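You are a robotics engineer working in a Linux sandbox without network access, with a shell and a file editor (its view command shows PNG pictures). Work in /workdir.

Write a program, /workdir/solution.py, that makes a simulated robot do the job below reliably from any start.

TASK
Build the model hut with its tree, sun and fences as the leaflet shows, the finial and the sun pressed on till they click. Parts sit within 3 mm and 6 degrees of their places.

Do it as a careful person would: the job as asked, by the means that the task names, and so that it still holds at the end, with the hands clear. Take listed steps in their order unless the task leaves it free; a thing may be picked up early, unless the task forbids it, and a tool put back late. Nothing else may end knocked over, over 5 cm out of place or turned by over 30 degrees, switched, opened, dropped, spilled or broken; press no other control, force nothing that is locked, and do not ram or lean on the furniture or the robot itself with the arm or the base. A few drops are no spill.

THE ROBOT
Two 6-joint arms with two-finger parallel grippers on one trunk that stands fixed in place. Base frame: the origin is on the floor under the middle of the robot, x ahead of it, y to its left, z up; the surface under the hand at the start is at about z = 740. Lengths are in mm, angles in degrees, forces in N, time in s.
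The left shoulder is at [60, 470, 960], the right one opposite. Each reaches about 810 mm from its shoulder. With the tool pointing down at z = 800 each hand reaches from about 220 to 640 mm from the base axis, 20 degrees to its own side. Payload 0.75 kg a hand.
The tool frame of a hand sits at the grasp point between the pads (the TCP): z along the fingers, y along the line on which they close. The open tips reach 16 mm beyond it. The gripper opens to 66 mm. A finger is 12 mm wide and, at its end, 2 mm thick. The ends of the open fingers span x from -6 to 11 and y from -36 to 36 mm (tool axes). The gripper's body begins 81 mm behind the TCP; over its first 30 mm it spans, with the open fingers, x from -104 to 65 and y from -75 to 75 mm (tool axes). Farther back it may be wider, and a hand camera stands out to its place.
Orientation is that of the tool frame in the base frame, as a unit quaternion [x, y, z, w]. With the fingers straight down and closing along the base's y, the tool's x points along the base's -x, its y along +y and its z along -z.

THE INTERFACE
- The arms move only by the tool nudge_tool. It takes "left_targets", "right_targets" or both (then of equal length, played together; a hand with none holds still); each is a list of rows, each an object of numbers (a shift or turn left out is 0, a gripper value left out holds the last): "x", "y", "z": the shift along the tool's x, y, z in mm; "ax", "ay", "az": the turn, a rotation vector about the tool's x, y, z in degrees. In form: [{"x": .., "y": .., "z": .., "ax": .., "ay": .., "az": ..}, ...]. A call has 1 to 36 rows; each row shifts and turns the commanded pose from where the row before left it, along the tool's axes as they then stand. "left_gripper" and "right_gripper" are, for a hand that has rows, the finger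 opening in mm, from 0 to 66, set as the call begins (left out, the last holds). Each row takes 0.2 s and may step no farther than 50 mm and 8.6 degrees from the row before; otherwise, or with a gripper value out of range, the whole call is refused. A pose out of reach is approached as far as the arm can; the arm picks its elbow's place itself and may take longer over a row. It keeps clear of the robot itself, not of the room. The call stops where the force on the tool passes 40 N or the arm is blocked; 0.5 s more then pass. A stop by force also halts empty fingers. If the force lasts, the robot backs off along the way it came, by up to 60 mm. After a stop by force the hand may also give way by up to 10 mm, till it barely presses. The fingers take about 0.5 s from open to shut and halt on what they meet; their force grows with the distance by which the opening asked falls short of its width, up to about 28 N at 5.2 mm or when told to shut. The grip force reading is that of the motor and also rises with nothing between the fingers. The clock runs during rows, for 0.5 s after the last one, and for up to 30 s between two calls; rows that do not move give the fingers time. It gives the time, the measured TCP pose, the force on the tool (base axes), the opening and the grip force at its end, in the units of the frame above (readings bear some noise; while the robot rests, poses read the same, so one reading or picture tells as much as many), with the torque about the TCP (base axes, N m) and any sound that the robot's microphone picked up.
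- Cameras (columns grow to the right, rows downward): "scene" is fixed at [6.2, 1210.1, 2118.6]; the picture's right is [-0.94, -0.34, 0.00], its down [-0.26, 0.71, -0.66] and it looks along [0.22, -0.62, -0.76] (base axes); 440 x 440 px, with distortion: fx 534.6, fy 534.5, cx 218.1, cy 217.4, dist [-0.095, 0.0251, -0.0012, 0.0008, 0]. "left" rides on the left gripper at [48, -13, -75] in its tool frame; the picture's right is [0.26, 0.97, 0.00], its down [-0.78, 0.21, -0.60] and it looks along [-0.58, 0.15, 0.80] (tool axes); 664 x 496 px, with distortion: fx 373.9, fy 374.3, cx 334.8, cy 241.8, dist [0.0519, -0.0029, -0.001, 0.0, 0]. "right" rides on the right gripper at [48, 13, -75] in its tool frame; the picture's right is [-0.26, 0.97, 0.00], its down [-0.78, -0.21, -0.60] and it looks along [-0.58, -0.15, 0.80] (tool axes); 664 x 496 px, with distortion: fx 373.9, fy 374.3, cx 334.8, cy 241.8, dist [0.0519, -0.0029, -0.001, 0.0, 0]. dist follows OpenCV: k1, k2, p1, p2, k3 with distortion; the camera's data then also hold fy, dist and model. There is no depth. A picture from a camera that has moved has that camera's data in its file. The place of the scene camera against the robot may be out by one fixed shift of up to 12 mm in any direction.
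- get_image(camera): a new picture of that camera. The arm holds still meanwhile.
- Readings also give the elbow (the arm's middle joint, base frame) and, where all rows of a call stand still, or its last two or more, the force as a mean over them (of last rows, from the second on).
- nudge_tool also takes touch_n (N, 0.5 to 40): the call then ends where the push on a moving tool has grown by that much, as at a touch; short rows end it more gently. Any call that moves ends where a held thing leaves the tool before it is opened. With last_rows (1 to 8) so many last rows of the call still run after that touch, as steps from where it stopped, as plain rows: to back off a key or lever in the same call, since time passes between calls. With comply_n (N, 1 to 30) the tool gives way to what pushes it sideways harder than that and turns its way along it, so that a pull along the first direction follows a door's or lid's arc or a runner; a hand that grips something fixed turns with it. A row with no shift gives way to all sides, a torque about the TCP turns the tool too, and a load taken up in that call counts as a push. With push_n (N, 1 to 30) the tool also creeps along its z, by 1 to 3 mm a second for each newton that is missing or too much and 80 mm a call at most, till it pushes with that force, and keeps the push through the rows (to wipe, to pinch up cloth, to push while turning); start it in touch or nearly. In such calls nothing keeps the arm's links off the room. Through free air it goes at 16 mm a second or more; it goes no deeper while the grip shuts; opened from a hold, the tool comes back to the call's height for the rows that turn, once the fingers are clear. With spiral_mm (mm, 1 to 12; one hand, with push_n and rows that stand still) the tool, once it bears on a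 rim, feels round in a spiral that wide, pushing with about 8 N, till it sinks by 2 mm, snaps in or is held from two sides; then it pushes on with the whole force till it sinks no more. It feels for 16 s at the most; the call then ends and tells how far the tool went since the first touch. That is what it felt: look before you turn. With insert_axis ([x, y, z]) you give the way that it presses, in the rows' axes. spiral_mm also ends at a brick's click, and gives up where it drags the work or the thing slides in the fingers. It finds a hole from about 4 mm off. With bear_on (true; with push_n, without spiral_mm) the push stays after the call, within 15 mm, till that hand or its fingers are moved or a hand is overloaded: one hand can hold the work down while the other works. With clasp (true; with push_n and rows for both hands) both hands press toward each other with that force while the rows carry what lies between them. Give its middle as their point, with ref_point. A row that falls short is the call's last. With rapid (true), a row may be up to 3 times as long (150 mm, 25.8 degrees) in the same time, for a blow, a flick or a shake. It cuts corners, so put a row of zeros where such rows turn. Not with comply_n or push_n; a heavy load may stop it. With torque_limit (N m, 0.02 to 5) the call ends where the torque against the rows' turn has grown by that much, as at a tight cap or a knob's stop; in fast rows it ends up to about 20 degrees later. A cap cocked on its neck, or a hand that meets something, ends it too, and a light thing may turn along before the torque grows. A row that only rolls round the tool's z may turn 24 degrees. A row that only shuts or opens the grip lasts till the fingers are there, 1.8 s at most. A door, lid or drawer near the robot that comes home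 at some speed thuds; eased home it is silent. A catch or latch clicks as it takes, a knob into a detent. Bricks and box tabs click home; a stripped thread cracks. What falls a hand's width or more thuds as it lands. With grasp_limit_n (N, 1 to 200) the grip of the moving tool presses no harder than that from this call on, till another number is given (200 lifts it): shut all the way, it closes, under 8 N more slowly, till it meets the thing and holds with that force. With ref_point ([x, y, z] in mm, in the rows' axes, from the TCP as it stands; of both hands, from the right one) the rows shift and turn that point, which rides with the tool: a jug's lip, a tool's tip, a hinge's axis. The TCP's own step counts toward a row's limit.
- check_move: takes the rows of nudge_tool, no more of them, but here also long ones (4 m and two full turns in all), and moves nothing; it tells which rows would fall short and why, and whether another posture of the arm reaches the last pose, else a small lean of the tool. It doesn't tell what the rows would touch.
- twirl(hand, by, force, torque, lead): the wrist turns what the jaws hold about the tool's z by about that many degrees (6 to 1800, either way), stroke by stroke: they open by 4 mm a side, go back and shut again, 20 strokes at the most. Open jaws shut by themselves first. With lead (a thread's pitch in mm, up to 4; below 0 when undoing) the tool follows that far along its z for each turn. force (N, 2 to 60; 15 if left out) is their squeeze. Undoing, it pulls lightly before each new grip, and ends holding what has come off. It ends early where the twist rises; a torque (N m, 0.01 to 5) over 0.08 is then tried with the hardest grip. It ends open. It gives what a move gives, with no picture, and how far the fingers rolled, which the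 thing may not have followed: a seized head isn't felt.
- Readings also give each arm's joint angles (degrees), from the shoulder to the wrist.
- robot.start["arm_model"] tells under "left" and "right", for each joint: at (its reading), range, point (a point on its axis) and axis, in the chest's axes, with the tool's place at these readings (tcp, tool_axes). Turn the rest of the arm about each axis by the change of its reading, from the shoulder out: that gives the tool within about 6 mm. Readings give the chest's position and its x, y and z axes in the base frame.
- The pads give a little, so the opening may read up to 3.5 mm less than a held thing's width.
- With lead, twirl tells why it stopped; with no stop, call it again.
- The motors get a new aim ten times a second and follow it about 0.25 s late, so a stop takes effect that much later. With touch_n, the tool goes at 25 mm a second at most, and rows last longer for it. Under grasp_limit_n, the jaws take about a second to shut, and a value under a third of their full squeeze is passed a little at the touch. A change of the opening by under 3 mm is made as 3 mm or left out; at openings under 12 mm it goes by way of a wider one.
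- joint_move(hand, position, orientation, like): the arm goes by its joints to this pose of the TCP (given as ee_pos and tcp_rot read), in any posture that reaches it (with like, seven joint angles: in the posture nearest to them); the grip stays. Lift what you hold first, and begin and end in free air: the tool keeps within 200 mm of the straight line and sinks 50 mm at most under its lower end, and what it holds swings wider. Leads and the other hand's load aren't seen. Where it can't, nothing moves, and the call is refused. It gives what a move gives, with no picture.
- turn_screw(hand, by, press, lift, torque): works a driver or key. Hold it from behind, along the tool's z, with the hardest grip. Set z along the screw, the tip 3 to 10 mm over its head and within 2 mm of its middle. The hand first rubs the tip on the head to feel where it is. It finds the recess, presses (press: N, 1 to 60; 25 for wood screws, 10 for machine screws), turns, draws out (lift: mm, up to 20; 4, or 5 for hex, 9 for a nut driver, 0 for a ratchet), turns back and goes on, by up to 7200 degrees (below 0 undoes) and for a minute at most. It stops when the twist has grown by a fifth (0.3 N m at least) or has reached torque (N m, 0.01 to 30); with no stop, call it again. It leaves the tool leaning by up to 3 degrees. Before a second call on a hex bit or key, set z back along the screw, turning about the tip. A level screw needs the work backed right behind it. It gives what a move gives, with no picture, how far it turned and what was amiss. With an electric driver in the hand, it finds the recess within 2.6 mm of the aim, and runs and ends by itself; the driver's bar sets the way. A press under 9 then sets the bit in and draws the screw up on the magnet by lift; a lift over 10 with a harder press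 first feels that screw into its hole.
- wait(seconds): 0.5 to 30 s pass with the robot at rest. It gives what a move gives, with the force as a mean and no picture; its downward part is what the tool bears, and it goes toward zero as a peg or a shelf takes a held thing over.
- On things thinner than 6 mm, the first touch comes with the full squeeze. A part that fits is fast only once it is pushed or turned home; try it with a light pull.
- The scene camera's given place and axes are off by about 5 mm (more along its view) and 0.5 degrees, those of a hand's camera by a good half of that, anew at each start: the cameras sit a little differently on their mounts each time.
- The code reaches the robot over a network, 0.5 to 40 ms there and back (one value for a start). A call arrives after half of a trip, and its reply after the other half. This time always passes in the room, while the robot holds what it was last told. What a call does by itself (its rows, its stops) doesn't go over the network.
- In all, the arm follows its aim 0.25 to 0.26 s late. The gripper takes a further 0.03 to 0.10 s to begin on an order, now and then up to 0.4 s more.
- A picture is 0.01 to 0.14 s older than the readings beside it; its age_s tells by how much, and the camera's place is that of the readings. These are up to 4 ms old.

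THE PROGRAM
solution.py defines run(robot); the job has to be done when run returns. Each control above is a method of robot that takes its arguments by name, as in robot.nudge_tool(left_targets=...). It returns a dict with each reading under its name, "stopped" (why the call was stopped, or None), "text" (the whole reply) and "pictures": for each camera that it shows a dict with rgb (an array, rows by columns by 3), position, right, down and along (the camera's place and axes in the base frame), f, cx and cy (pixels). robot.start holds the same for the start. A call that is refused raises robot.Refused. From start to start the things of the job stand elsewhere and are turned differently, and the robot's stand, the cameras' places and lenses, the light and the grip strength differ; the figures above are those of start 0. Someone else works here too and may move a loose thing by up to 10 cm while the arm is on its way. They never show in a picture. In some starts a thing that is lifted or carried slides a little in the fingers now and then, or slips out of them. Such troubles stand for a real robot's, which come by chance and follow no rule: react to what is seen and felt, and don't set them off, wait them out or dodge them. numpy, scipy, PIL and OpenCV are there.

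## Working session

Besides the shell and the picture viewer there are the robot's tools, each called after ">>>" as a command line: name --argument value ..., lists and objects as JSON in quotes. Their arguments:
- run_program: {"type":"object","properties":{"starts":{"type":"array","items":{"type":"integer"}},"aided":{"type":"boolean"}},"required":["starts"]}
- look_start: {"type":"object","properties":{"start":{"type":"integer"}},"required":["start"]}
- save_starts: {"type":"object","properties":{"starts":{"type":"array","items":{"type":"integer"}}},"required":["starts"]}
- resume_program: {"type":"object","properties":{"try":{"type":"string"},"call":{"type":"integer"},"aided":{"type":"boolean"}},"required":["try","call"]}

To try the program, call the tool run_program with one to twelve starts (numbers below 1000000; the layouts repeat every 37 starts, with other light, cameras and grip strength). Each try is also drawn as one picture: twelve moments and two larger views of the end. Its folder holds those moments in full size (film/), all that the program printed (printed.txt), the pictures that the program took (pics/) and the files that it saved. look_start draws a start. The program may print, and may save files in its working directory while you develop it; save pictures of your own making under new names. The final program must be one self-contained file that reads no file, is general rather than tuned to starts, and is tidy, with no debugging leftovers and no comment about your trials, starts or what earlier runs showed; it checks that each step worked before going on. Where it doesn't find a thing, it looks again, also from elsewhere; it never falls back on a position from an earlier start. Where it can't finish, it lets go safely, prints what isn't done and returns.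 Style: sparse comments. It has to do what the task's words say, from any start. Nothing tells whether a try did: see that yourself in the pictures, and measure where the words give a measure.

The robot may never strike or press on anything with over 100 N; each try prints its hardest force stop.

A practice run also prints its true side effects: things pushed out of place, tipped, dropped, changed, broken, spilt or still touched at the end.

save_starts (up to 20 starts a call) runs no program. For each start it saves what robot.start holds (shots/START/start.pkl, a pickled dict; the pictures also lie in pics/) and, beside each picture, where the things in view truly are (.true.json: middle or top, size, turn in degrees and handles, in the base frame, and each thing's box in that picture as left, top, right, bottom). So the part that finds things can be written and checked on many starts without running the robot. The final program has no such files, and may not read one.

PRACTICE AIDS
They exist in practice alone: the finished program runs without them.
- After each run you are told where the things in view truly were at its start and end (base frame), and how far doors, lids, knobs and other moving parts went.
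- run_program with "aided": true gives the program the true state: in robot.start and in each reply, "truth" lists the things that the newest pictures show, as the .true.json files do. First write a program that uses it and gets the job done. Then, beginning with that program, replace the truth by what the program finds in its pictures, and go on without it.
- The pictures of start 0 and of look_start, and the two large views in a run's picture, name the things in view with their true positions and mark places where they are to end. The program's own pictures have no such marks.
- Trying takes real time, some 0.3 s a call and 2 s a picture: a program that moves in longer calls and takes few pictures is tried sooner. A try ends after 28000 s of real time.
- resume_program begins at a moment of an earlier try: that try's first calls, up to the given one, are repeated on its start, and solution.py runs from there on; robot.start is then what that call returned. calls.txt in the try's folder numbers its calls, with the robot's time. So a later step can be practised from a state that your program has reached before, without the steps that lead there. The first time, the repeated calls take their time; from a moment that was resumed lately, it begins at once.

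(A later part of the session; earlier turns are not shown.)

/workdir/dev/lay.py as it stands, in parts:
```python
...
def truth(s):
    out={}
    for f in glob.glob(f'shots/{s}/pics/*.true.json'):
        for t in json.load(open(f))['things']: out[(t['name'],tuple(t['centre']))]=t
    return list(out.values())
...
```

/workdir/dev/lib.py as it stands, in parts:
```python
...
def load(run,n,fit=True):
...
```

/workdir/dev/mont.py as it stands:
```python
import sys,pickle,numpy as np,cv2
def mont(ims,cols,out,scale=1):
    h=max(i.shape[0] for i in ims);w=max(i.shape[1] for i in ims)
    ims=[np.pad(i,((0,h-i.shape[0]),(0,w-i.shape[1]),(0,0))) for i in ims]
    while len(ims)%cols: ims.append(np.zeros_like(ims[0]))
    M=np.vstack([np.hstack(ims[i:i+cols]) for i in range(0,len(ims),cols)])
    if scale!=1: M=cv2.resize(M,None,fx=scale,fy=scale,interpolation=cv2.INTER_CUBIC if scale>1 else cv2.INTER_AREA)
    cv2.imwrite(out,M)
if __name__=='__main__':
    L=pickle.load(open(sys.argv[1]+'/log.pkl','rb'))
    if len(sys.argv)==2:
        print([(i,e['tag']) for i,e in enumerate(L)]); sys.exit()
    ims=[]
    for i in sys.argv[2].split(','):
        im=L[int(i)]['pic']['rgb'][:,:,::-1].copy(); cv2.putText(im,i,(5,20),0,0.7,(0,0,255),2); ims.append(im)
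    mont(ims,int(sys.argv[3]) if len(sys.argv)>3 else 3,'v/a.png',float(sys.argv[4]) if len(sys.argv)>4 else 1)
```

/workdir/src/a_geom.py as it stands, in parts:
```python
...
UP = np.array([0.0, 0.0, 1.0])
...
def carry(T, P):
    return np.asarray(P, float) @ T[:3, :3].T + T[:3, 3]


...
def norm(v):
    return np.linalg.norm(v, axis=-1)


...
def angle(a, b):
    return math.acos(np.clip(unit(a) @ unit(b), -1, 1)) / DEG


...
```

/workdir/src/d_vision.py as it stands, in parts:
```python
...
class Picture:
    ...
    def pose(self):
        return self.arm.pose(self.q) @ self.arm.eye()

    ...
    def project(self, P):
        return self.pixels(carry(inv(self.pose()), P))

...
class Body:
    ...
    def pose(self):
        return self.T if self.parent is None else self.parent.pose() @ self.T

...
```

```bash
cd /workdir && cat src/d_weigh.py src/e_plan.py src/f_look.py
```

```text
# ---------------------------------------------------------------- finding loose parts

LOOK_ALIKES = [{'red', 'brown', 'orange', 'yellow'}, {'cream', 'white'}, {'leaf'}, {'blue'}]


def paint(image, polygons, value, grow=0):
    for polygon in polygons:
        points = np.round(np.clip(polygon, -4000, 4000) * 8).astype(np.int32)
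        cv2.fillConvexPoly(image, points, value, shift=3)
        if grow:
            cv2.polylines(image, [points], True, value, grow, shift=3)
    return image


def unexplained(world, picture, part):
    """Where a picture has the part's colour with nothing known to account for it, and where it can tell at all."""
    colour = part.shape.colour
    alike = next(group for group in LOOK_ALIKES if colour in group)
    found, clear = picture.mask(colour).copy(), np.ones_like(picture.mask(colour))
    for shape, T in [(b.shape, b.pose()) for b in world.known() if b.sure and b is not part] + [world.leaflet]:
        if shape.colour in alike or shape is LEAFLET:
            paint(clear, picture.outlines(shape, T), 0, 5)
    for shape, T in picture.fingers():
        paint(clear, picture.outlines(shape, picture.pose() @ T), 0, 3)
    found = cv2.morphologyEx(found & clear, cv2.MORPH_OPEN, np.ones((3, 3), np.uint8))
    return found, clear & (found | (1 - cv2.erode(picture.mask('black'), np.ones((9, 9), np.uint8))))


def likely_places(world, pictures, part, count=3):
    """Points where the pictures agree on a patch of the part's colour and size."""
    size = np.sort(np.ptp(part.shape.points, axis=0))
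    grid = np.mgrid[200:760:4, -780:780:4]
    masks, places = [unexplained(world, p, part) for p in pictures], []
    inner, outer = (max(1, int(w / 8)) * 2 + 1 for w in (0.6 * size[1], 1.3 * size[2] + 16))
    for z in TABLE + size[0] / 2 + np.array([0, 12, 24]):
        P, votes, seen = level(grid.reshape(2, -1).T, z), 0, 0.7
        for picture, (found, clear) in zip(pictures, masks):
            uv = picture.project(P).round().astype(int)
            u, v = np.clip(uv, 0, picture.size - 1).T
            inside = picture.inside(uv, 0)
            votes, seen = votes + found[v, u] * inside, seen + clear[v, u] * inside
        share = (votes / seen).reshape(grid.shape[1:]).astype(np.float32) ** 2
        score = cv2.blur(share, (inner, inner)) - cv2.blur(share, (outer, outer))
        peaks = np.argwhere((score == cv2.dilate(score, np.ones((9, 9)))) & (score > 0.04))
        places += [(score[i, j], np.r_[grid[:, i, j], z]) for i, j in peaks]
    chosen = []
    for score, place in sorted(places, key=lambda p: -p[0]):
        if all(norm(place - other) > 20 + size[2] / 2 for _, other in chosen):
            chosen.append((score, place))
    return chosen[:count]


def attitudes(kind):
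    if kind.turns:
        faces = [np.eye(3), rx(180)] + [rx(90) @ rz(a) for a in (0, 90, 180, 270)]
        return [rz(yaw) @ R for R in faces for yaw in range(0, 360, 12)]
    k = np.arange(260)
    z = 1 - 2 * k / 259
    return [swing(UP, axis) for axis in np.c_[np.sqrt(1 - z * z)[:, None] * np.c_[np.cos(2.4 * k), np.sin(2.4 * k)], z]]


class Patch:
    """A small window of a picture round the patch of colour that is nearest to a place."""
    SIZE = 72

    def __init__(self, world, picture, part, place):
        self.picture, self.shape, self.camera = picture, part.shape, picture.pose()
        found, clear = unexplained(world, picture, part)
        self.range = carry(inv(self.camera), place)[2]
        self.zoom = self.SIZE / (2 * (1.7 * part.shape.radius + 14) * picture.focal[0] / self.range)
        self.origin = picture.project(place[None])[0] - self.SIZE / 2 / self.zoom
        M = np.c_[np.eye(2), -self.origin] * self.zoom
        found, self.clear = (cv2.warpAffine(m, M, (self.SIZE,) * 2) for m in (found, clear))
        count, labels, stats, centres = cv2.connectedComponentsWithStats(found)
        weight = stats[:, 4] * np.exp(-np.square(norm(centres - self.SIZE / 2) / (0.25 * self.SIZE)))
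        weight[0] = 0
        self.mask = ((weight > 0.3 * weight.max())[labels]).astype(np.uint8)
        self.centre = np.argwhere(self.mask).mean(0)[::-1] if self.mask.sum() > 20 else None
        self.filled = cv2.drawContours(self.mask.copy(), cv2.findContours(self.mask, cv2.RETR_EXTERNAL, cv2.CHAIN_APPROX_NONE)[0], -1, 1, -1)

    def compare(self, T, hollow):
        """The overlap with the shape at T, and two rows of the equations for the shift that centres it."""
        drawn = paint(np.zeros_like(self.mask), [(P - self.origin) * self.zoom for P in self.picture.outlines(self.shape, T)], 1) & self.clear
        moments = cv2.moments(drawn, True)
        if not moments['m00']:
            return 0, np.zeros((2, 4))
        overlap = (drawn & self.filled).sum() / (drawn | self.filled).sum()
        if hollow and T[:3, 2] @ unit(T[:3, 3] - self.camera[:3, 3]) > 0.35:
            u, v = np.clip((self.picture.project(T[None, :3, 3])[0] - self.origin) * self.zoom, 0, self.SIZE - 1).round().astype(int)
            overlap += 0.2 * self.clear[v, u] * (1 if self.filled[v, u] and not self.mask[v, u] else -1)
        miss = (self.centre - np.array([moments['m10'], moments['m01']]) / moments['m00']) / self.zoom
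        P = carry(inv(self.camera), carry(T, self.shape.middle))
        rows = np.c_[np.eye(2), -P[:2] / P[2]] @ self.camera[:3, :3].T
        return overlap, np.c_[rows, miss * P[2] / self.picture.focal]


def ground_height(world, point):
    boards = [b for b in world.bodies[:3] if (np.abs(carry(inv(b.pose()), point)[:2]) < b.shape.points.max(0)[:2]).all()]
    return max([b.pose()[2, 3] for b in boards], default=TABLE)


def fit_views(world, pictures, part, T, sigma, axes=None):
    """Fits a guess to several pictures; gives the mean support and the state that goes with it."""
    saved = world.save()
    world.put(part, T, sigma, axes=T @ frame(part.shape.middle) if axes is None else axes)
    for picture in pictures:
        world.align(picture, [part])
    support = [marks.support(p, part.shape.colour) for p in pictures for _, marks, _ in world.sightings(p, [part])]
    state = world.save()
    world.restore(saved)
    return (np.mean(support) if len(support) > 1 else 0), state


def identify(world, pictures, part, place):
    """Finds the pose of a part near a place from close pictures; tells whether it did."""
    patches = [patch for patch in (Patch(world, p, part, place) for p in pictures) if patch.centre is not None]
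    if len(patches) < 2:
        return False
    guesses, kind = [], part.kind
    for R in attitudes(kind):
        T = frame(place - R @ part.shape.middle, R)
        for _ in range(2 if guesses else 4):
            rows = np.vstack([patch.compare(T, False)[1] for patch in patches])
            T[:3, 3] += np.linalg.solve(rows[:, :3].T @ rows[:, :3] + 0.01 * np.eye(3), rows[:, :3].T @ rows[:, 3])
        place = carry(T, part.shape.middle) if not guesses else place
        guesses.append((np.mean([patch.compare(T, kind.hollow)[0] for patch in patches]), T))
    guesses.sort(key=lambda g: -g[0])
    if guesses[0][0] < 0.4:
        return False
    fits = [fit_views(world, pictures, part, T, (3, 3, 3, 7, 7, 7 * bool(kind.turns))) for _, T in guesses[:12 if kind.turns else 4]]
    support, state = max(fits, key=lambda fit: fit[0])
    T = state[1][world.bodies.index(part)][1]
    middle = carry(T, part.shape.middle)
    standing = frame((*middle[:2], ground_height(world, middle)), swing(T[:3, 2], UP) @ T[:3, :3])
    upright = fit_views(world, pictures, part, standing, LOOSE + (0, 0, 0, 0, 0, 5 * bool(kind.turns)), standing)
    if upright[0] > support - 0.06 and (T[2, 2] > 0.95 or guesses[0][0] < np.mean([p.compare(standing, False)[0] for p in patches]) + 0.08):
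        support, state = upright
    if support >= kind.seen:
        world.restore(state)
    return support >= kind.seen
# ---------------------------------------------------------------- planning

PAD = np.array([2.5, 0, 7.0])
LIFT = np.array([0, -1, 0, 0, 1.0, 0])
ROBOT_STAND = Shape('black').block(np.vstack([level(rect(500, 1400, -50), z) for z in (0, 840)]))


class Obstacles:
    """All that one arm has to keep clear of."""

    def __init__(self, world, arm, ignore=(), moved_to=None, floor=TABLE):
        self.floor = floor
        things = [(b.shape, (moved_to or {}).get(b, b.pose())) for b in world.known() if b not in ignore]
        things.append((ROBOT_STAND, EYE))
        if world.leaflet:
            things.append(world.leaflet)
        self.things = [(shape, inv(T)) for shape, T in things]
        self.spheres = np.array([(*carry(T, shape.middle), shape.radius) for shape, T in things])
        self.other = arm.other.balls()[::3] + (0, 0, 0, 25)

    def gap(self, balls, within=25):
        least = min(within, (balls[:, 2] - balls[:, 3]).min() - self.floor)
        low, high = (balls[:, :3] - balls[:, 3:]).min(0), (balls[:, :3] + balls[:, 3:]).max(0)

        def near(spheres):
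            return norm(spheres[:, :3] - np.clip(spheres[:, :3], low, high)) - spheres[:, 3] < least

        for k in np.flatnonzero(near(self.spheres)):
            shape, back = self.things[k]
            least = shape.distance(moved(back, balls), least)
        other = self.other[near(self.other)]
        if len(other):
            least = min(least, (norm(balls[:, None, :3] - other[:, :3]) - balls[:, 3:] - other[:, 3]).min())
        return least


def strain(arm, T):
    """How awkward a tool pose is for the arm; infinite where it is out of reach."""
    q = arm.joints(T, exact=False)
    if q is None:
        return np.inf
    room = np.minimum(q - JOINT_LOW, JOINT_HIGH - q)
    return (np.square(np.maximum(0, 1 - room / (20, 15, 30, 40, 22, 25))) @ (3, 3, 3, 2, 3, 3)
            + (q[3] / 120) ** 2 + (q[5] / 300) ** 2)


def route(world, arm, goal, gap):
    """Joint stations that take the arm and its load to the goal, higher and higher until the way is free."""
    obstacles = Obstacles(world, arm, [arm.held], floor=TABLE + 45)
    load = moved(arm.held.T, arm.held.shape.cloud) if arm.held else np.zeros((0, 4))

    def balls(q):
        return np.vstack([arm.balls(q, gap), moved(arm.pose(q), load)])

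    ends = [(B[:, :3], obstacles.gap(B)) for B in (balls(arm.q), balls(goal))]

    def free(a, b):
        steps = int(norm(balls(a) - balls(b)).max() / 14) + 2
        for q in np.linspace(a, b, steps + 1)[1:]:
            B = balls(q)
            need = min(22, *(room - 1.5 + 0.2 * norm(B[:, :3] - P).min() for P, room in ends))
            if obstacles.gap(B) < need:
                return False
        return True

    rng = np.random.default_rng(0)
    lifts = [(0, 0), (0, 6), (6, 0), (6, 6), (0, 13), (13, 0), (13, 13), (22, 22), (32, 32)]
    for k, (first, last) in enumerate(lifts + list(rng.choice((0, 4, 8, 14), (40, 2)))):
        detour = [(arm.q + goal) / 2 + 16 * LIFT + rng.normal(0, (12, 10, 20, 25, 15, 25))] * (k >= len(lifts))
        stations = [arm.q + first * LIFT] * bool(first) + detour + [goal + last * LIFT] * bool(last)
        stations = [np.clip(q, JOINT_LOW, JOINT_HIGH) for q in stations] + [goal]
        if all(free(a, b) for a, b in itertools.pairwise([arm.q] + stations)):
            return stations
    raise Trouble('no free way')


def viewpoint(world, arm, target, distance, wish, ignore=()):
    """Joints that aim the camera at a point; wish gives the cost of each direction to look from."""
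    gaze = unit(np.array([-0.52, 0.14 * arm.sign, 0.84]))
    shapes = [(b.shape, inv(b.pose())) for b in world.known() if b not in ignore and b is not arm.held]
    around = target + 10 * np.array([(0, 0, 0), (1, 0, 0), (-1, 0, 0), (0, 1, 0), (0, -1, 0)])
    options = []
    for steep, count in ((90, 1), (72, 6), (55, 12), (40, 12), (25, 12)):
        for bearing in np.arange(count) * 360 / count:
            way = rz(bearing) @ ry(-steep)[:, 0]
            cost, eye = wish(way), target + distance * way
            if cost > 20:
                continue
            cost += 4 * np.any([shape.hides(carry(back, eye), carry(back, around)) for shape, back in shapes] or [[0]], 0).mean()
            for roll in range(0, 360, 30):
                R = rot(way * roll) @ swing(gaze, -way)
                if R[2, 2] < -0.15:
                    T = frame(eye - R @ arm.mount[:3, 3], R)
                    options.append((cost + 0.5 * strain(arm, T) + norm(rotvec(arm.reading[:3, :3].T @ R)) / 300, T))
    obstacles = Obstacles(world, arm, [arm.held])
    for cost, T in sorted(options, key=lambda o: o[0])[:60]:
        q = arm.joints(T) if cost < 50 else None
        if q is not None and obstacles.gap(arm.balls(q, 66)) > 22 and T[2, 3] > TABLE + 85:
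            return q
    return None


def backwards(T):
    """The way up that keeps the open fingers beside what lies between them."""
    return unit(UP - T[2, 1] * T[:3, 1])


class Grasp:
    """A tool pose in a part's frame, with the spins of the part that suit taking and placing it."""

    def __init__(self, tool, width, cost):
        self.tool, self.width, self.cost = tool, width, cost
        self.arm = self.start = self.end = self.open_start = self.open_end = None


def grasps(kind):
    for height, direction, width, *aside in kind.holds:
        for lean in range(-170, 181, 10):
            tool = frame((sum(aside), 0, height), rz(direction) @ ry(-lean) @ DOWN) @ frame(-PAD)
            yield Grasp(tool, width, (height - kind.holds[0][0]) / 30 + ((lean - 5) / (35 if lean > 0 else 22)) ** 2 * (abs(lean) < 70)
                        + 6 * (abs(lean) >= 70))


def clear_height(shape, pose, T):
    """How far the tool at T must go back to have its tips above the shape."""
    return max(15, carry(pose, shape.points)[:, 2].max() - carry(T, (2.5, 0, FINGER_TIP))[2] + 14)


def hand_room(obstacles, arm, T, width, rise):
    """The best opening at T and on the way up from it, and what its lack of room costs."""
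    ways = [arm.joints(frame(backwards(T) * h) @ T) for h in (0, 0.3 * rise, 0.65 * rise, rise)]
    best = (np.inf, None)
    if all(q is not None for q in ways):
        for spare in (16, 10, 6):
            opening, room = min(66, width + spare), 7
            for q in ways:
                room = obstacles.gap(arm.balls(q, opening) - (0, 0, -1.5, 0), room)
                if room < 1.2:
                    break
            else:
                best = min(best, (3 / room + 3 / spare, opening))
                if room > 3:
                    break
    return best


def plan_move(world, part, goal, depth, arms=None):
    """The grasp that best takes a part from where it is to the goal pose, or None."""
    kind, start, options = part.kind, part.pose(), []
    for arm in arms or world.arms:
        for grasp in grasps(kind):
            ends = []
            for pose, rise in ((start, 45), (goal, depth + 20)):
                tools = [(pose @ spin @ grasp.tool, spin) for spin in kind.spins]
                costs = [(max(strain(arm, T), strain(arm, raised(T, rise))) + 6 * T[2, 1] ** 2, spin)
                         for T, spin in tools if T[2, 2] < -0.42 and abs(T[2, 1]) < 0.75]
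                ends.append(sorted((c for c in costs if c[0] < np.inf), key=lambda c: c[0]))
                if not ends[-1]:
                    break
            else:
                options.append((grasp.cost + ends[0][0][0] + ends[1][0][0], arm, grasp, ends))
    rooms = {arm: (Obstacles(world, arm), Obstacles(world, arm, moved_to={part: goal})) for arm in world.arms}
    best = None
    for bound, arm, grasp, ends in sorted(options, key=lambda o: o[0]):
        if best and bound + 1.4 > best.cost:
            break
        chosen = []
        for obstacles, pose, spins in zip(rooms[arm], (start, goal), ends):
            choice = (np.inf,)
            for cost, spin in spins:
                if cost + 0.7 < choice[0]:
                    T = pose @ spin @ grasp.tool
                    tight, opening = hand_room(obstacles, arm, T, grasp.width, clear_height(part.shape, pose, T))
                    choice = min(choice, (cost + tight, spin, opening), key=lambda c: c[0])
            if choice[0] == np.inf:
                break
            chosen.append(choice)
        else:
            grasp.cost += chosen[0][0] + chosen[1][0]
            grasp.arm, (_, grasp.start, grasp.open_start), (_, grasp.end, grasp.open_end) = arm, *chosen
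            if best is None or grasp.cost < best.cost:
                best = grasp
    return best
# ---------------------------------------------------------------- looking

POCKET = np.array([0.3, 0.3, 0.15, 0.4, 0.4, 1.0])
LOOSE = np.array([2.5, 2.5, 0.2, 0.3, 0.3, 0])


class Surveyor:
    """Moves the cameras about and keeps the world up to date."""

    def __init__(self, robot):
        self.robot, self.world = robot, World(robot)
        self.arms, self.lawn = self.world.arms, self.world.lawn

    def picture(self, arm):
        return Picture(arm, self.robot.get_image(camera=arm.side)['pictures'][arm.side])

    def see(self, arm, bodies=()):
        world = self.world
        self.last = self.picture(arm)
        return world.update(self.last, list(dict.fromkeys([self.lawn, *world.trays.values(), *bodies])))

    def travel(self, arm, q, gap=None):
        if q is None:
            raise Trouble('out of reach')
        if not arm.sweep(route(self.world, arm, q, max(gap or 0, arm.gap)), gap=gap, rest=1):
            raise Trouble('stopped on the way')

    def park(self, arm):
        q = arm.joints(frame((300, 470 * arm.sign, 1060), DOWN))
        if norm(q - arm.q) > 8:
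            self.travel(arm, q)

    def survey(self):
        world, pictures = self.world, {}
        self.park(self.arms[1])
        for arm in self.arms:
            self.park(arm.other)
            taken = pictures[arm] = [Picture(arm, self.robot.start['pictures'][arm.side])]
            for y, distance, tilt, roll in SURVEY[arm.side]:
                target = np.array([470, y, TABLE + 20])
                R = rz(heading(target - arm.shoulder)) @ ry(-tilt) @ DOWN @ rz(roll)
                gaze = unit(np.array([-0.5, 0.135 * arm.sign, 0.86]))
                q = arm.joints(frame(target - R @ (distance * gaze + arm.mount[:3, 3]), R))
                if q is not None:
                    self.travel(arm, q, 66)
                    taken.append(self.picture(arm))
            greys = np.vstack([p.table_colour() for p in taken])
            arm.balance = np.median(greys / greys[:, 1:2], 0).astype(np.float32)
            for picture in taken[:3]:
                world.see_fingers(picture)
            if self.lawn.T is None and not world.find_lawn(taken[1:4]):
                raise Trouble('the lawn is not in sight')
            for picture in taken[1:4]:
                world.update(picture, [self.lawn])
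            if not world.find_tray(arm.side, taken):
                raise Trouble('a tray is not in sight')
            for picture in taken[1:]:
                world.update(picture, [self.lawn, *world.trays.values()])
        world.find_leaflet(pictures[self.arms[0]] + pictures[self.arms[1]])
        for arm in self.arms:
            self.unpack(arm.side, pictures[arm][1:])
        for part in world.parts:
            if not part.sure:
                part.T = None
                for _, place in likely_places(world, pictures[self.arms[0]] + pictures[self.arms[1]], part, 1):
                    world.put(part, frame(place - part.shape.middle), [8] * 6)

    def unpack(self, side, pictures):
        """Checks which parts are where their tray keeps them."""
        world, tray = self.world, self.world.trays[side]
        packed = {part: entry[2:] for part, entry in zip(world.parts, PACKING) if entry[1] == side}
        for part, (at, yaw) in packed.items():
            world.put(part, tray.pose() @ frame(at, rz(yaw)), POCKET if at[2] else LOOSE, tray)
        for part in packed:
            support = []
            for picture in pictures:
                saved = world.save()
                support += world.align(picture, [part]).values()
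                world.restore(saved)
            part.sure = bool(support) and np.sort(support)[-2:].mean() > part.kind.seen

    def views(self, arm, place, distance, count, ignore=()):
        """Pictures of a place from several sides."""
        pictures, ways = [], []
        for _ in range(count):
            q = viewpoint(self.world, arm, place, distance,
                          lambda way: abs(way[2] - 0.8) + sum(4 * max(0, 1 - angle(way, w) / 65) for w in ways), ignore)
            if q is None:
                break
            self.travel(arm, q, 66)
            self.see(arm)
            pictures.append(self.last)
            ways.append(unit(self.last.pose()[:3, 3] - place))
        return pictures

    def nearest_arm(self, place):
        arm = min(self.arms, key=lambda a: norm(a.shoulder - place))
        self.park(arm.other)
        return arm

    def examine(self, part, place):
        arm = self.nearest_arm(place)
        pictures = self.views(arm, place, 170 + part.shape.radius, 3, [part])
        part.sure = len(pictures) > 1 and identify(self.world, pictures, part, place)
        return part.sure


SURVEY = {'left': [(70, 430, -5, 0), (70, 380, 0, -45), (240, 380, -20, 30), (400, 400, -25, 0), (400, 380, -15, 60), (560, 380, -20, -40)],
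          'right': [(70, 400, 10, 0), (70, 340, 25, 45), (-100, 380, -10, -30), (-270, 400, -25, 0), (-270, 380, -15, -60), (-430, 380, -20, 40)]}
```

```bash
cd /workdir && cat src/t_insp.py dev/lib.py dev/fit.py dev/f3.py dev/q6.py dev/v.py dev/b.sh; ls runs; cat runs/011_start8/log.txt | head -80
```

```text
def run(robot):
    h = Handler(Counting(robot)); w = h.world
    h.survey(); checkpoint(h, 'survey')
    w.parts[18].T = None
    for b in w.parts:
        if False:
            log('examine', b.kind.name, h.examine(b, carry(b.pose(), b.shape.middle)), b.pose()[:3, 3], b.pose()[:3, 2])
    h.views(w.arms[1], np.array([398, -396, 770.]), 130, 2); h.views(w.arms[1], np.array([596, -344, 750.]), 140, 3); h.views(w.arms[0], np.array([390, 262, 770.]), 140, 3)
    for n in (13, 14, 15, 16, 17, 8):
        part = w.parts[n]
        try:
            home = part.pose(); g = plan_move(w, part, home, 12, [w.arms[n > 11]]); arm = g.arm
            log(part.kind.name, 'plan', g.cost, g.tool[:3, 3], rotvec(DOWN.T @ g.tool[:3, :3]), g.open_start)
            sup = h.take(part, g); home = home @ g.start; log('take', sup, arm.gap, untwist(g.tool @ part.T))
            z = unit(np.array([0.3, -arm.sign, -0.1])); opts = []
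            for roll in range(0, 360, 15):
                T = frame((420, 90 * arm.sign, 1010), rot(z * roll) @ swing(UP, z)); opts.append((strain(arm, T) + (2 * (1 - abs(T[2, 1]) ) if part.kind.turns else 0) - .3 * T[2, 0], T))
            h.travel(arm, arm.joints(min(opts, key=lambda o: o[0])[1])); w.loosen(part, SLIDE, arm.pose() @ frame(PAD)); h.see(arm, [part])
            for bearing, steep in ((0, 25), (-65, 25)):
                want = rz(arm.sign * (-75 + bearing)) @ ry(-steep)[:, 0]
                q = viewpoint(w, arm.other, carry(part.pose(), part.shape.middle * 0.6), 150 + part.shape.radius * 0.7, lambda way: angle(way, want) / 8)
                if q is None: log('no view'); continue
                h.travel(arm.other, q, 66); h.see(arm.other, [part])
            h.park(arm.other)
            h.travel(arm, arm.joints(raised(home, 40) @ inv(part.T))); w.loosen(part, SLIDE, arm.pose() @ frame(PAD)); h.see(arm, [part])
            sunk = max(0, TABLE + 18 - home[2, 3]) if n != 18 else 0
            h.settle(arm, raised(home, sunk + 2) @ inv(part.T), 0.5); arm.line(raised(home, -0.5) @ inv(part.T), step=2, rest=1); log('back', untwist(inv(home) @ part.pose()))
            w.put(part, home, LOOSE); h.let_go(arm, g.open_start, clear_height(part.shape, home, arm.pose())); h.see(arm, [part])
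        except (Trouble, AttributeError) as e:
            log('TROUBLE', part.kind.name, e)
            for a in w.arms:
                if a.held: return
import sys,pickle,glob,time,os; sys.path.insert(0,'/workdir/dev')
from mont import mont
for f in sorted(glob.glob('/workdir/src/[a-s]_*.py')): exec(compile(open(f).read(),f,'exec'))
np.set_printoptions(precision=2,suppress=True,linewidth=200)
class Fake:
    def __init__(s,start): s.start=start
def overlay(w,pic,bodies=None,scale=1,crop=None):
    im=cv2.resize(pic.rgb[:,:,::-1],None,fx=scale,fy=scale,interpolation=cv2.INTER_CUBIC)
    for b in (w.known() if bodies is None else bodies):
        for u,v in (w.marks(pic,b).uv+.5)*scale-.5: cv2.circle(im,(int(round(u*4)),int(round(v*4))),3,(255,0,255),-1,cv2.LINE_AA,2)
    return im if crop is None else im[crop[1]*scale:crop[3]*scale,crop[0]*scale:crop[2]*scale]
def names(sup): return ' '.join('%s:%.2f'%(b.kind.name,v) for b,v in sup.items())
def pose_str(T): return '%s yaw %.1f tilt %.1f'%(T[:3,3].round(1),heading(T[:3,0]),angle(T[:3,2],UP))
_z=open('/workdir/src/z_debug.py').read()
exec(_z[_z.index('def dump'):_z.index('class Counting')])
def load(run,n,fit=True):
    d=pickle.load(open(f'/workdir/runs/{run}/dbg/{n:03d}.pkl','rb'))
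    st={**d['state']['arms'][0]['reply'],'pictures':{'left':d['data'],'right':d['data']}}
    w=World(Fake(st)); undump(w,d['state']); w.cov=w.cov.astype(float); arm=w.arms[d['side']=='right']; p=Picture(arm,d['data'])
    f=f'/workdir/runs/{run}/dbg/{n:03d}.fit'
    if fit and os.path.exists(f):
        F=pickle.load(open(f,'rb'))
        for b,T in zip(w.bodies,F): b.parent,b.T=None,T
        p.pose=lambda: F[-2]
    return w,p
"""shape-parameter fit: every observation has its own free pose (weak prior)"""
from lib import *
def fit(make,par,sig,obs,iters=8,pose_sig=(2,2,2,2,2,2),verbose=True):
    """obs: list of (w,p,body)"""
    keys=list(par); x=np.array([par[k] for k in keys],float); x0=x.copy(); sig=np.array([sig.get(k,1.) for k in keys]); D=[np.zeros(6) for _ in obs]; T0=[b.pose() for w,p,b in obs]
    for it in range(iters):
        sh=make(**dict(zip(keys,x))); dE=[(make(**dict(zip(keys,x+1e-3*np.eye(len(x))[k]))).edges[:,:6]-sh.edges[:,:6])/1e-3 for k in range(len(x))]
        n=len(x)+6*len(obs); H=np.zeros((n,n)); g=np.zeros(n); H[:len(x),:len(x)]=np.diag(1/sig**2); g[:len(x)]=(x0-x)/sig**2; res=[]
        reach=5 if it<2 else 3
        for k,(w,p,b) in enumerate(obs):
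            b.shape=sh; b.parent=None; b.T=T0[k]@twist(D[k]); m=w.marks(p,b); single_out([m]); o=p.sharp_edges(m,reach); f=np.isfinite(o)&m.alone
            A=np.zeros((m.count,n)); at=slice(len(x)+6*k,len(x)+6*k+6); A[:,at]=m.rows
            for j,d in enumerate(dE): A[:,j]=((d[m.edge,:3]*(1-m.share[:,None])+d[m.edge,3:]*m.share[:,None])*m.rows[:,:3]).sum(1)
            A,o=A[f],o[f]; wt=1/(1+(o/(2 if it<3 else .7))**2)/.7**2
            H+=A.T@(A*wt[:,None]); g+=A.T@(wt*o); S=np.diag(1/np.square(pose_sig)); H[at,at]+=S; g[at]-=S@D[k]; res.append(np.median(np.abs(o)) if len(o) else -1)
        s=np.linalg.solve(H,g); x+=s[:len(x)]
        for k in range(len(obs)): D[k]=D[k]+s[len(x)+6*k:len(x)+6*k+6]
    sd=np.sqrt(np.diag(np.linalg.inv(H)))
    if verbose: print(' '.join('%s=%.2f(%.2f)'%(k,v,e) for k,v,e in zip(keys,x,sd))); print('res',np.array(res))
    return dict(zip(keys,x)),D
def show(obs,sc=2,half=None,cols=4):
    ims=[]
    for w,p,b in obs:
        uv=p.project(carry(b.pose(),b.shape.points)); lo=np.clip(uv.min(0)-12,0,p.size).astype(int); hi=np.clip(uv.max(0)+12,0,p.size).astype(int)
        k=sc if sc<20 else sc/max(hi-lo); im=overlay(w,p,[b],k); ims.append(im[int(lo[1]*k):int(hi[1]*k),int(lo[0]*k):int(hi[0]*k)])
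    mont(ims,cols,'v/a.png')
from fit import *
def obs_of(lst,loosen=None):
    out=[]
    for run,n,k in lst:
        w,p=load(run,n); b=w.parts[k]
        if loosen is not None:
            w.put(b,b.pose(),loosen); r=w.align(p,[b]); print(n,names(r),end=' ')
        out.append((w,p,b))
    return out
if __name__=='__main__':
  R='010_start8'; Q='008_start0'
  o=obs_of([(R,35,7),(R,36,7),(R,12,7),(R,13,7),(R,14,7),(Q,12,7),(R,32,7),(R,37,7)],(2,2,2,2,2,2))
  fit(lambda **k: wall_shape(**k),dict(half=13,sill=22,lintel=48,w=36.5,h=69,t=6),dict(h=.01),o)
  o2=obs_of([(R,28,6),(R,29,6),(R,13,6),(R,25,6)],(2,2,2,2,2,2))
  fit(lambda **k: wall_shape(**k),dict(half=12,lintel=44,w=36.5,h=69,t=6),dict(h=.01),o2)
  o3=obs_of([(R,21,4),(R,22,4),(R,18,4),(R,24,4),(R,12,4)],(2,2,2,2,2,2))
  fit(lambda **k: wall_shape(**k),dict(w=36.5,h=69,t=6),dict(h=.01),o3)
  o4=obs_of([(R,39,8),(R,12,8),(Q,12,8)],(1,1,1,1,1,1))
  o5=obs_of([(R,50,12),(R,51,12),(R,47,12),(R,53,12)])
  fit(lambda r=76,r2=71,h=22,k=18.6,t=37,p=38.6,d=8: turned('red',[(0,0),(r,0),(r2,h),(0,h)],(1,2)).lathe(peg(k,h,t),(2,)).lathe([(0,-d),(p,-d),(p,0)],(1,)),dict(r=76,r2=71.2,h=22,k=18.6,t=37,p=38,d=8),dict(r=.01,p=2),o5)
  show(o[:2]+o2[:2]+o3[:1]+o4+o5[:2],380,cols=5)
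from fit import *
R='011_start8'; o=[]
for n,k in ((15,13),(16,13),(22,14),(23,14),(13,13),(26,15),(27,15),(29,15),(30,15),(34,16),(37,16),(40,17),(39,17),(44,8),(42,8)):
    w,p=load(R,n); o.append((w,p,w.parts[k]))
show(o,380,cols=5)
# usage: v.py run n[:u,v],... half scale cols [raw]
from lib import *
run,items=sys.argv[1],sys.argv[2].split('/'); half=int(sys.argv[3]); sc=float(sys.argv[4]); cols=int(sys.argv[5]); mode=sys.argv[6] if len(sys.argv)>6 else 'fit'
ims=[]
for it in items:
    n,*c=it.split(':'); w,p=load(run,int(n),mode!='prior'); u,v=map(int,c[0].split(',')) if c else (332,300)
    for m in (('raw','fit') if mode=='both' else (mode,)):
        im=overlay(w,p,[] if m=='raw' else None,sc)
        if half: im=im[max(0,int((v-half)*sc)):int((v+half)*sc),max(0,int((u-half)*sc)):int((u+half)*sc)]
        im=im.copy(); cv2.putText(im,n,(4,18),0,.6,(0,0,255),2); ims.append(im)
mont(ims,cols,'v/a.png')
#!/bin/sh
cd /workdir; cat src/[a-s]_*.py src/z_debug.py src/$1 > solution.py; python -m py_compile solution.py && echo built
002_start1
004_start0
005_start0
006_start0
007_start15
007_start17
007_start29
007_start34
007_start5
007_start8
008_start0
009_start0
010_start8
011_start8
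  24   35 CHECKPOINT survey call 24
  24   35 medium roof plan 1.6242295934975282 [ 2.5  0.  42. ] [0. 0. 0.] 39
  26   40 pic 12 right lawn:1.00 tray:0.96 medium roof:0.78
  34   45 pic 13 right lawn:1.00 tray:0.93 medium roof:0.78
  34   45 take 0.7795599869946895 23.0 [-2.36  0.4  -1.96 -0.07  0.62  0.21]
  36   51 pic 14 right lawn:0.66 medium roof:0.76
  38   55 pic 15 left lawn:0.99 tray:1.00 medium roof:0.89
  40   59 pic 16 left lawn:0.98 tray:0.98 medium roof:0.82
  43   67 pic 17 right lawn:0.98 tray:0.99 medium roof:0.80
  47   70 back [ 3.38 -0.48  0.71 -0.01 -0.58 -0.13]
  50   73 pic 18 right lawn:1.00 tray:1.00 medium roof:0.80
  50   73 small roof plan 1.8462314348308397 [ 2.5  0.  40. ] [0. 0. 0.] 28
  52   75 pic 19 right tray:0.97 small roof:0.94
  59   81 pic 20 right tray:0.99 small roof:0.95
  59   81 take 0.9542678151918559 11.9 [-0.02  0.25  0.31 -0.18 -0.03 -0.27]
  61   86 pic 21 right lawn:0.30 small roof:0.86
  63   90 pic 22 left lawn:1.00 tray:0.98 small roof:0.93
  65   93 pic 23 left lawn:0.98 tray:0.98 small roof:0.76
  68  101 pic 24 right tray:0.99 small roof:0.94
  72  104 back [ 0.84  0.44  0.04  0.05 -0.19 -0.01]
  75  108 pic 25 right tray:1.00 small roof:0.88
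  75  109 finial plan 1.9019320425600263 [ 2.5  0.  20. ] [0. 0. 0.] 40
  77  111 pic 26 right tray:0.77 finial:0.68
  85  117 pic 27 right tray:0.71 finial:0.43
  85  117 take 0.42993065634575073 22.7 [-0.64 -0.05 -0.08 -0.24 -0.02 -0.19]
  87  121 pic 28 right lawn:1.00 tray:0.96 finial:0.65
  89  126 pic 29 left lawn:1.00 tray:0.93 finial:0.80
  91  130 pic 30 left lawn:0.64 tray:0.90 finial:0.73
  94  137 pic 31 right tray:0.78 finial:0.36
  98  140 back [-0.83 -0.99 -0.21 -0.39  0.19 -0.02]
 101  144 pic 32 right tray:0.66 finial:0.56
 101  144 trunk plan 1.285044682096405 [ 2.5  0.  62. ] [0. 0. 0.] 34
 103  147 pic 33 right tray:1.00 trunk:0.86
 111  154 pic 34 right tray:0.99 trunk:0.94
 111  154 take 0.9394940747493163 16.7 [-1.4  -0.2  -0.3  -0.41  0.34 -0.19]
 113  158 pic 35 right lawn:0.69 tray:0.97 trunk:0.98
 115  162 pic 36 left lawn:0.98 tray:0.97 trunk:0.70
 117  165 pic 37 left lawn:0.99 tray:0.82 trunk:0.94
 120  172 pic 38 right tray:1.00 trunk:0.90
 124  176 back [-0.15  0.56 -0.21  0.05  0.08 -0.02]
 127  180 pic 39 right tray:1.00 trunk:0.93
 127  180 large crown plan 1.8224864305287307 [ 2.5  0.  20. ] [0. 0. 0.] 66
 129  182 pic 40 right tray:0.89 large crown:0.45
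 129  182 TROUBLE large crown the large crown is not where it was
 129  182 fence plan 1.3750272529642018 [11.  0. 34.] [0. 0. 0.] 22
 132  186 pic 41 left lawn:1.00 tray:1.00 fence:0.85
 140  192 pic 42 left lawn:1.00 tray:0.97 fence:0.88
 140  192 take 0.8834637843210337 4.9 [ 2.17 -0.45 -0.38 -0.   -3.21 -0.86]
 142  197 pic 43 left lawn:0.99 tray:0.98 fence:0.59
 144  201 pic 44 right lawn:1.00 tray:0.99 fence:0.49
 146  205 pic 45 right lawn:1.00 tray:0.97 fence:0.76
 149  213 pic 46 left lawn:1.00 tray:1.00 fence:0.76
 153  217 back [ 0.09  0.59  1.3   0.27 -0.13  0.04]
 156  221 pic 47 left lawn:1.00 tray:1.00 fence:0.86
```

```bash
cd /workdir && cat dev/lay.py | head -30; python - <<'E'
import json
d=json.load(open('shots/8/pics/000_scene.true.json'))
print(type(d))
for t in (d if isinstance(d,list) else d.get('things',d)): print(t)
E
```

```text
import sys,json,pickle,glob; sys.path.insert(0,'dev')
from core0 import *
def truth(s):
    out={}
    for f in glob.glob(f'shots/{s}/pics/*.true.json'):
        for t in json.load(open(f))['things']: out[(t['name'],tuple(t['centre']))]=t
    return list(out.values())
if __name__=='__main__':
    ims=[]
    for s in range(37):
        T=truth(s); g=lambda n:[t for t in T if n in t['name']]
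        l=g('lawn')[0]; W=g(' wall'); 
        im=np.full((300,260,3),255,np.uint8); px=lambda P:np.int32(np.c_[(620-P[:,1])*.22,(760-P[:,0])*.22]*8)
        def poly(P,c): cv2.polylines(im,[px(P)],True,c,1,cv2.LINE_AA,3)
        TL=frame(l['centre'],rz(l['yaw']))
        f=lambda T,p:carry(T,np.c_[p,np.zeros(len(p))])
        poly(f(TL,rect(300,200)),(0,150,0)); poly(f(TL,rect(104,104,-22,18)),(0,150,0)); poly(f(TL,rect(174,6,-22,-80)),(0,0,0)); poly(f(TL,circle(9,108,40)),(0,80,120)); poly(f(TL,circle(6,-128,72)),(255,0,0))
        d=(g('door') or g('window'))[0]; Tt=frame(d['centre'],rz(d['yaw']+90))@frame((-30,-55 if 'door' in d['name'] else 55,0)); poly(f(Tt,rect(300,250)),(0,150,255))
        for t in T:
            if 'roof' in t['name'] or 'tree' in t['name'] or 'sun' in t['name'] or 'finial' in t['name']: poly(f(frame(t['centre']),circle(t['size'][0]/2)),(0,0,255) if 'roof' in t['name'] else (0,150,0))
        lr=g('large roof'); mr=g('medium')
        if lr: poly(f(frame(lr[0]['centre'],rz(lr[0]['yaw']+90))@frame((-74.6,-46.6,0)),rect(300,250)),(0,150,255))
        for y in (470,-470): poly(f(frame((60,y,0)),circle(570,n=90)),(200,200,200))
        cv2.putText(im,str(s),(2,14),0,.5,(0,0,0)); ims.append(im[:130])
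        tr=g('trunk'); lr=g('large roof'); mr=g('medium')
        if s>15: print(s,'lawn',l['centre'][:2],l['yaw'],'tray',Tt[:2,3].round(),d['yaw']+90,'L',lr and (lr[0]['centre'],lr[0]['yaw']),'M',mr and mr[0]['centre'],'K',tr and tr[0]['centre'][:2])
    from mont import mont
    mont(ims,5,'v/a.png',1.5)
<class 'dict'>
{'name': 'model lawn', 'centre': [430.0, -12.0, 753.0], 'size': [300.0, 200.0, 26.0], 'yaw': 80.0, 'tilt': 0, 'foot_top_z': [740.0, 766.0], 'box': [118, 175, 212, 282]}
{'name': 'grooved corner post', 'centre': [302.0, 379.0, 789.0], 'size': [20.0, 20.0, 82.0], 'yaw': -90.0, 'tilt': 0, 'foot_top_z': [748.0, 830.0], 'box': [139, 340, 156, 369]}
{'name': 'grooved corner post', 'centre': [302.0, 323.0, 789.0], 'size': [20.0, 20.0, 82.0], 'yaw': -90.0, 'tilt': 0, 'foot_top_z': [748.0, 830.0], 'box': [154, 318, 170, 348]}
{'name': 'grooved corner post', 'centre': [302.0, 267.0, 789.0], 'size': [20.0, 20.0, 82.0], 'yaw': -90.0, 'tilt': 0, 'foot_top_z': [748.0, 830.0], 'box': [168, 298, 182, 328]}
{'name': 'grooved corner post', 'centre': [302.0, 211.0, 789.0], 'size': [20.0, 20.0, 82.0], 'yaw': -90.0, 'tilt': 0, 'foot_top_z': [748.0, 830.0], 'box': [181, 280, 195, 309]}
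{'name': 'door wall', 'centre': [440.0, 350.0, 783.0], 'size': [73.0, 6.0, 69.0], 'yaw': -90.0, 'tilt': 0, 'foot_top_z': [748.0, 817.0], 'box': [87, 299, 113, 341]}
{'name': 'window wall', 'centre': [440.0, 240.0, 783.0], 'size': [73.0, 6.0, 69.0], 'yaw': -90.0, 'tilt': 0, 'foot_top_z': [748.0, 817.0], 'box': [117, 264, 139, 303]}
{'name': 'plain wall', 'centre': [515.0, 350.0, 783.0], 'size': [73.0, 6.0, 69.0], 'yaw': -90.0, 'tilt': 0, 'foot_top_z': [748.0, 817.0], 'box': [58, 286, 85, 327]}
{'name': 'plain wall', 'centre': [515.0, 240.0, 783.0], 'size': [73.0, 6.0, 69.0], 'yaw': -90.0, 'tilt': 0, 'foot_top_z': [748.0, 817.0], 'box': [89, 252, 112, 292]}
{'name': 'picket fence', 'centre': [368.0, 350.0, 770.0], 'size': [62.0, 6.0, 45.0], 'yaw': -90.0, 'tilt': 0, 'foot_top_z': [748.0, 793.0], 'box': [119, 321, 139, 353]}
{'name': 'picket fence', 'centre': [368.0, 240.0, 770.0], 'size': [62.0, 6.0, 45.0], 'yaw': -90.0, 'tilt': 0, 'foot_top_z': [748.0, 793.0], 'box': [147, 284, 165, 313]}
{'name': 'large roof tier', 'centre': [484.0, -299.0, 772.0], 'size': [152.0, 152.0, 45.0], 'yaw': -90.0, 'tilt': 0, 'foot_top_z': [750.0, 795.0], 'box': [191, 134, 220, 171]}
{'name': 'medium roof tier', 'centre': [330.0, -291.0, 776.0], 'size': [141.0, 141.0, 37.0], 'yaw': -90.0, 'tilt': 0, 'foot_top_z': [758.0, 795.0], 'box': [249, 154, 288, 188]}
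{'name': 'small roof tier', 'centre': [312.0, -419.0, 775.0], 'size': [103.0, 103.0, 35.0], 'yaw': -90.0, 'tilt': 0, 'foot_top_z': [758.0, 793.0], 'box': [269, 138, 303, 160]}
{'name': 'tree trunk', 'centre': [402.0, -445.0, 801.0], 'size': [18.0, 18.0, 111.0], 'yaw': -90.0, 'tilt': 0, 'foot_top_z': [746.0, 857.0], 'box': [259, 110, 266, 138]}
{'name': 'small tree crown', 'centre': [600.0, -341.0, 753.0], 'size': [42.0, 42.0, 27.0], 'yaw': -178.0, 'tilt': 0, 'foot_top_z': [740.0, 767.0], 'box': [183, 132, 196, 145]}
```

```bash
cd /workdir && python - <<'E'
import sys; sys.path.insert(0,'dev')
from lib import *
ims=[]
def crop(run,n,P,half,size=380):
    w,p=load(run,n); u,v=p.project(np.array([P],float))[0]; d=norm(p.pose()[:3,3]-P); h=half*374/d
    k=size/(2*h); M=np.array([[k,0,size/2-k*u],[0,k,size/2-k*v]]); im=cv2.warpAffine(p.rgb[:,:,::-1],M,(size,size),flags=cv2.INTER_CUBIC)
    cv2.putText(im,'%d el%.0f'%(n,90-angle(p.pose()[:3,3]-P,UP)),(4,18),0,.6,(0,0,255),2); return im
for n in (15,16,17): ims.append(crop('010_start8',n,(598,-341,755),40))
w,p=load('010_start8',12); S=w.trays['left'].pose()@np.array([-4,0,15,1]); 
for n in (12,13,14): ims.append(crop('010_start8',n,S[:3],36))
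w,p=load('011_start8',40); C=carry(w.parts[17].pose(),(0,0,12))
for n in (40,39,33,32,26,25): ims.append(crop('011_start8',n,C,45))
mont(ims,4,'v/a.png')
E
```

```text
(no output)
```

View /workdir/v/a.png

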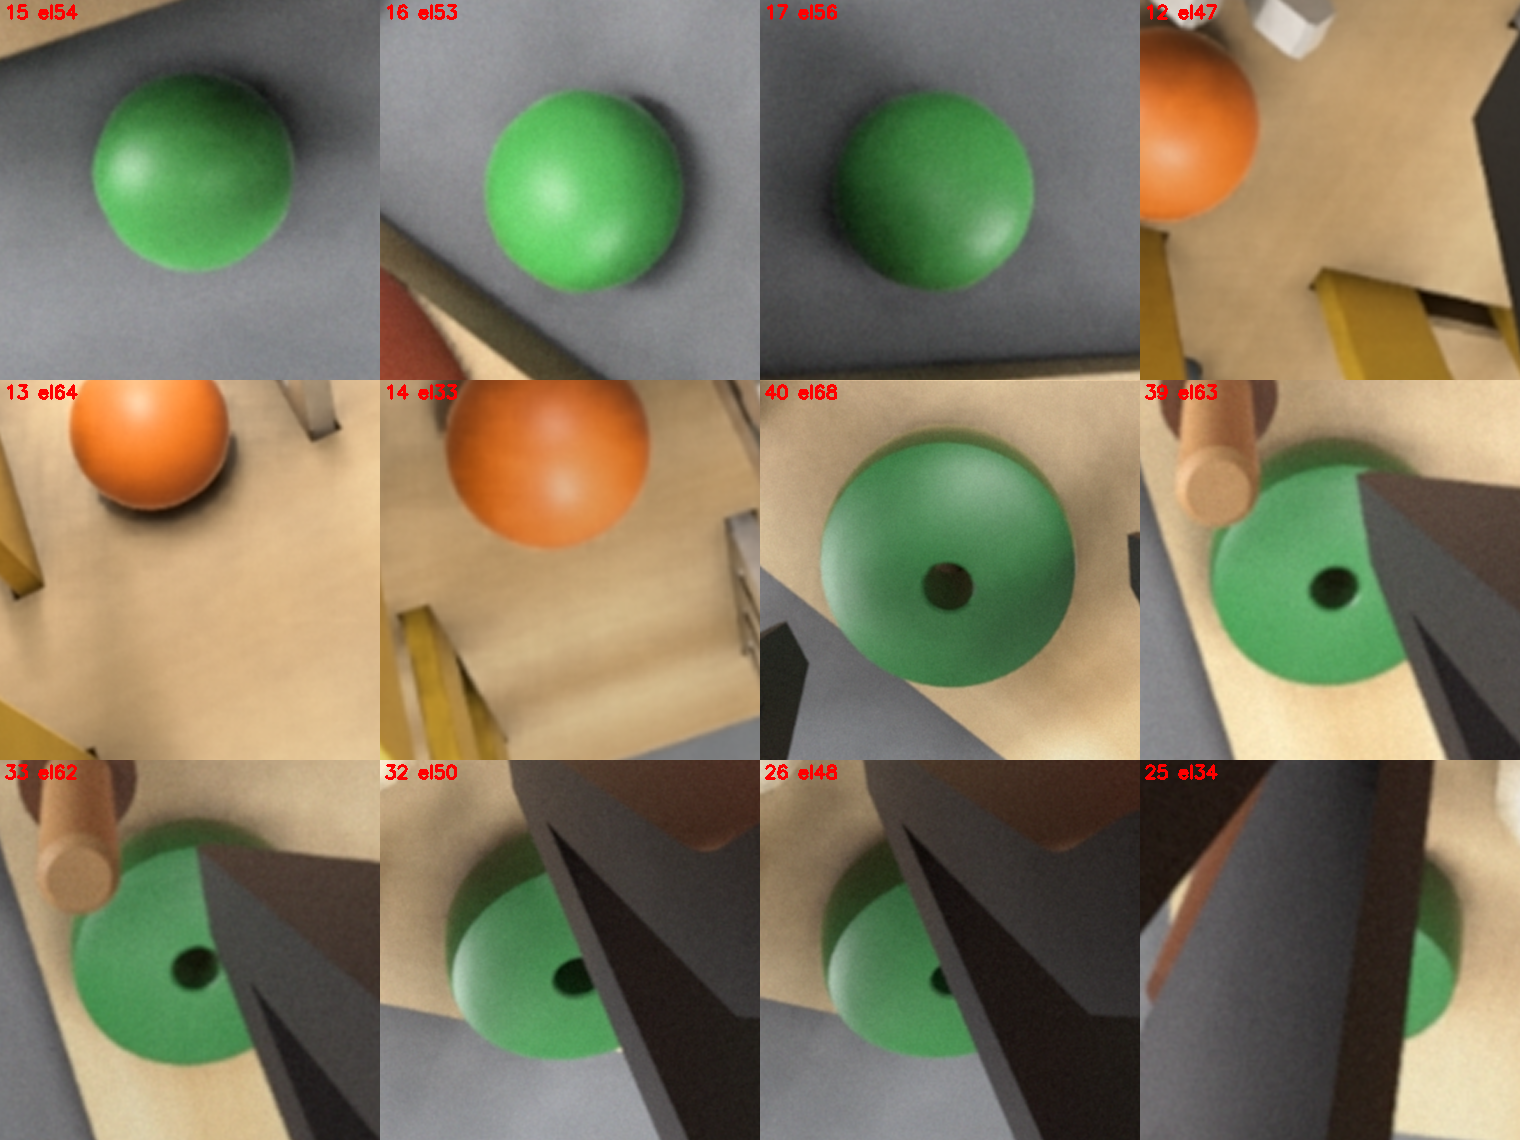

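```bash
cd /workdir && python - <<'E'
import sys; sys.path.insert(0,'dev')
from lay import truth
import collections
S=collections.defaultdict(collections.Counter)
for s in range(37):
    for t in truth(s):
        if any(k in t['name'] for k in ('sun','finial','crown','pole','small roof')): S[t['name']][(tuple(t['size']),t['tilt'],tuple(t['foot_top_z']))]+=1
for k,v in S.items(): print(k,dict(v))
E
```

```text
small roof tier {((103.0, 103.0, 35.0), 18, (733.0, 812.0)): 1, ((103.0, 103.0, 35.0), 0, (758.0, 793.0)): 31, ((103.0, 103.0, 35.0), 18, (734.0, 811.0)): 1, ((103.0, 103.0, 35.0), 19, (736.0, 810.0)): 1, ((103.0, 103.0, 35.0), 18, (738.0, 806.0)): 1, ((103.0, 103.0, 35.0), 18, (738.0, 807.0)): 1, ((103.0, 103.0, 35.0), 20, (735.0, 812.0)): 1}
large tree crown {((56.0, 56.0, 22.0), 0, (758.0, 780.0)): 35, ((56.0, 56.0, 22.0), 36, (731.0, 794.0)): 1}
small tree crown {((42.0, 42.0, 27.0), 0, (740.0, 767.0)): 2, ((42.0, 42.0, 27.0), 47, (733.0, 792.0)): 1}
```

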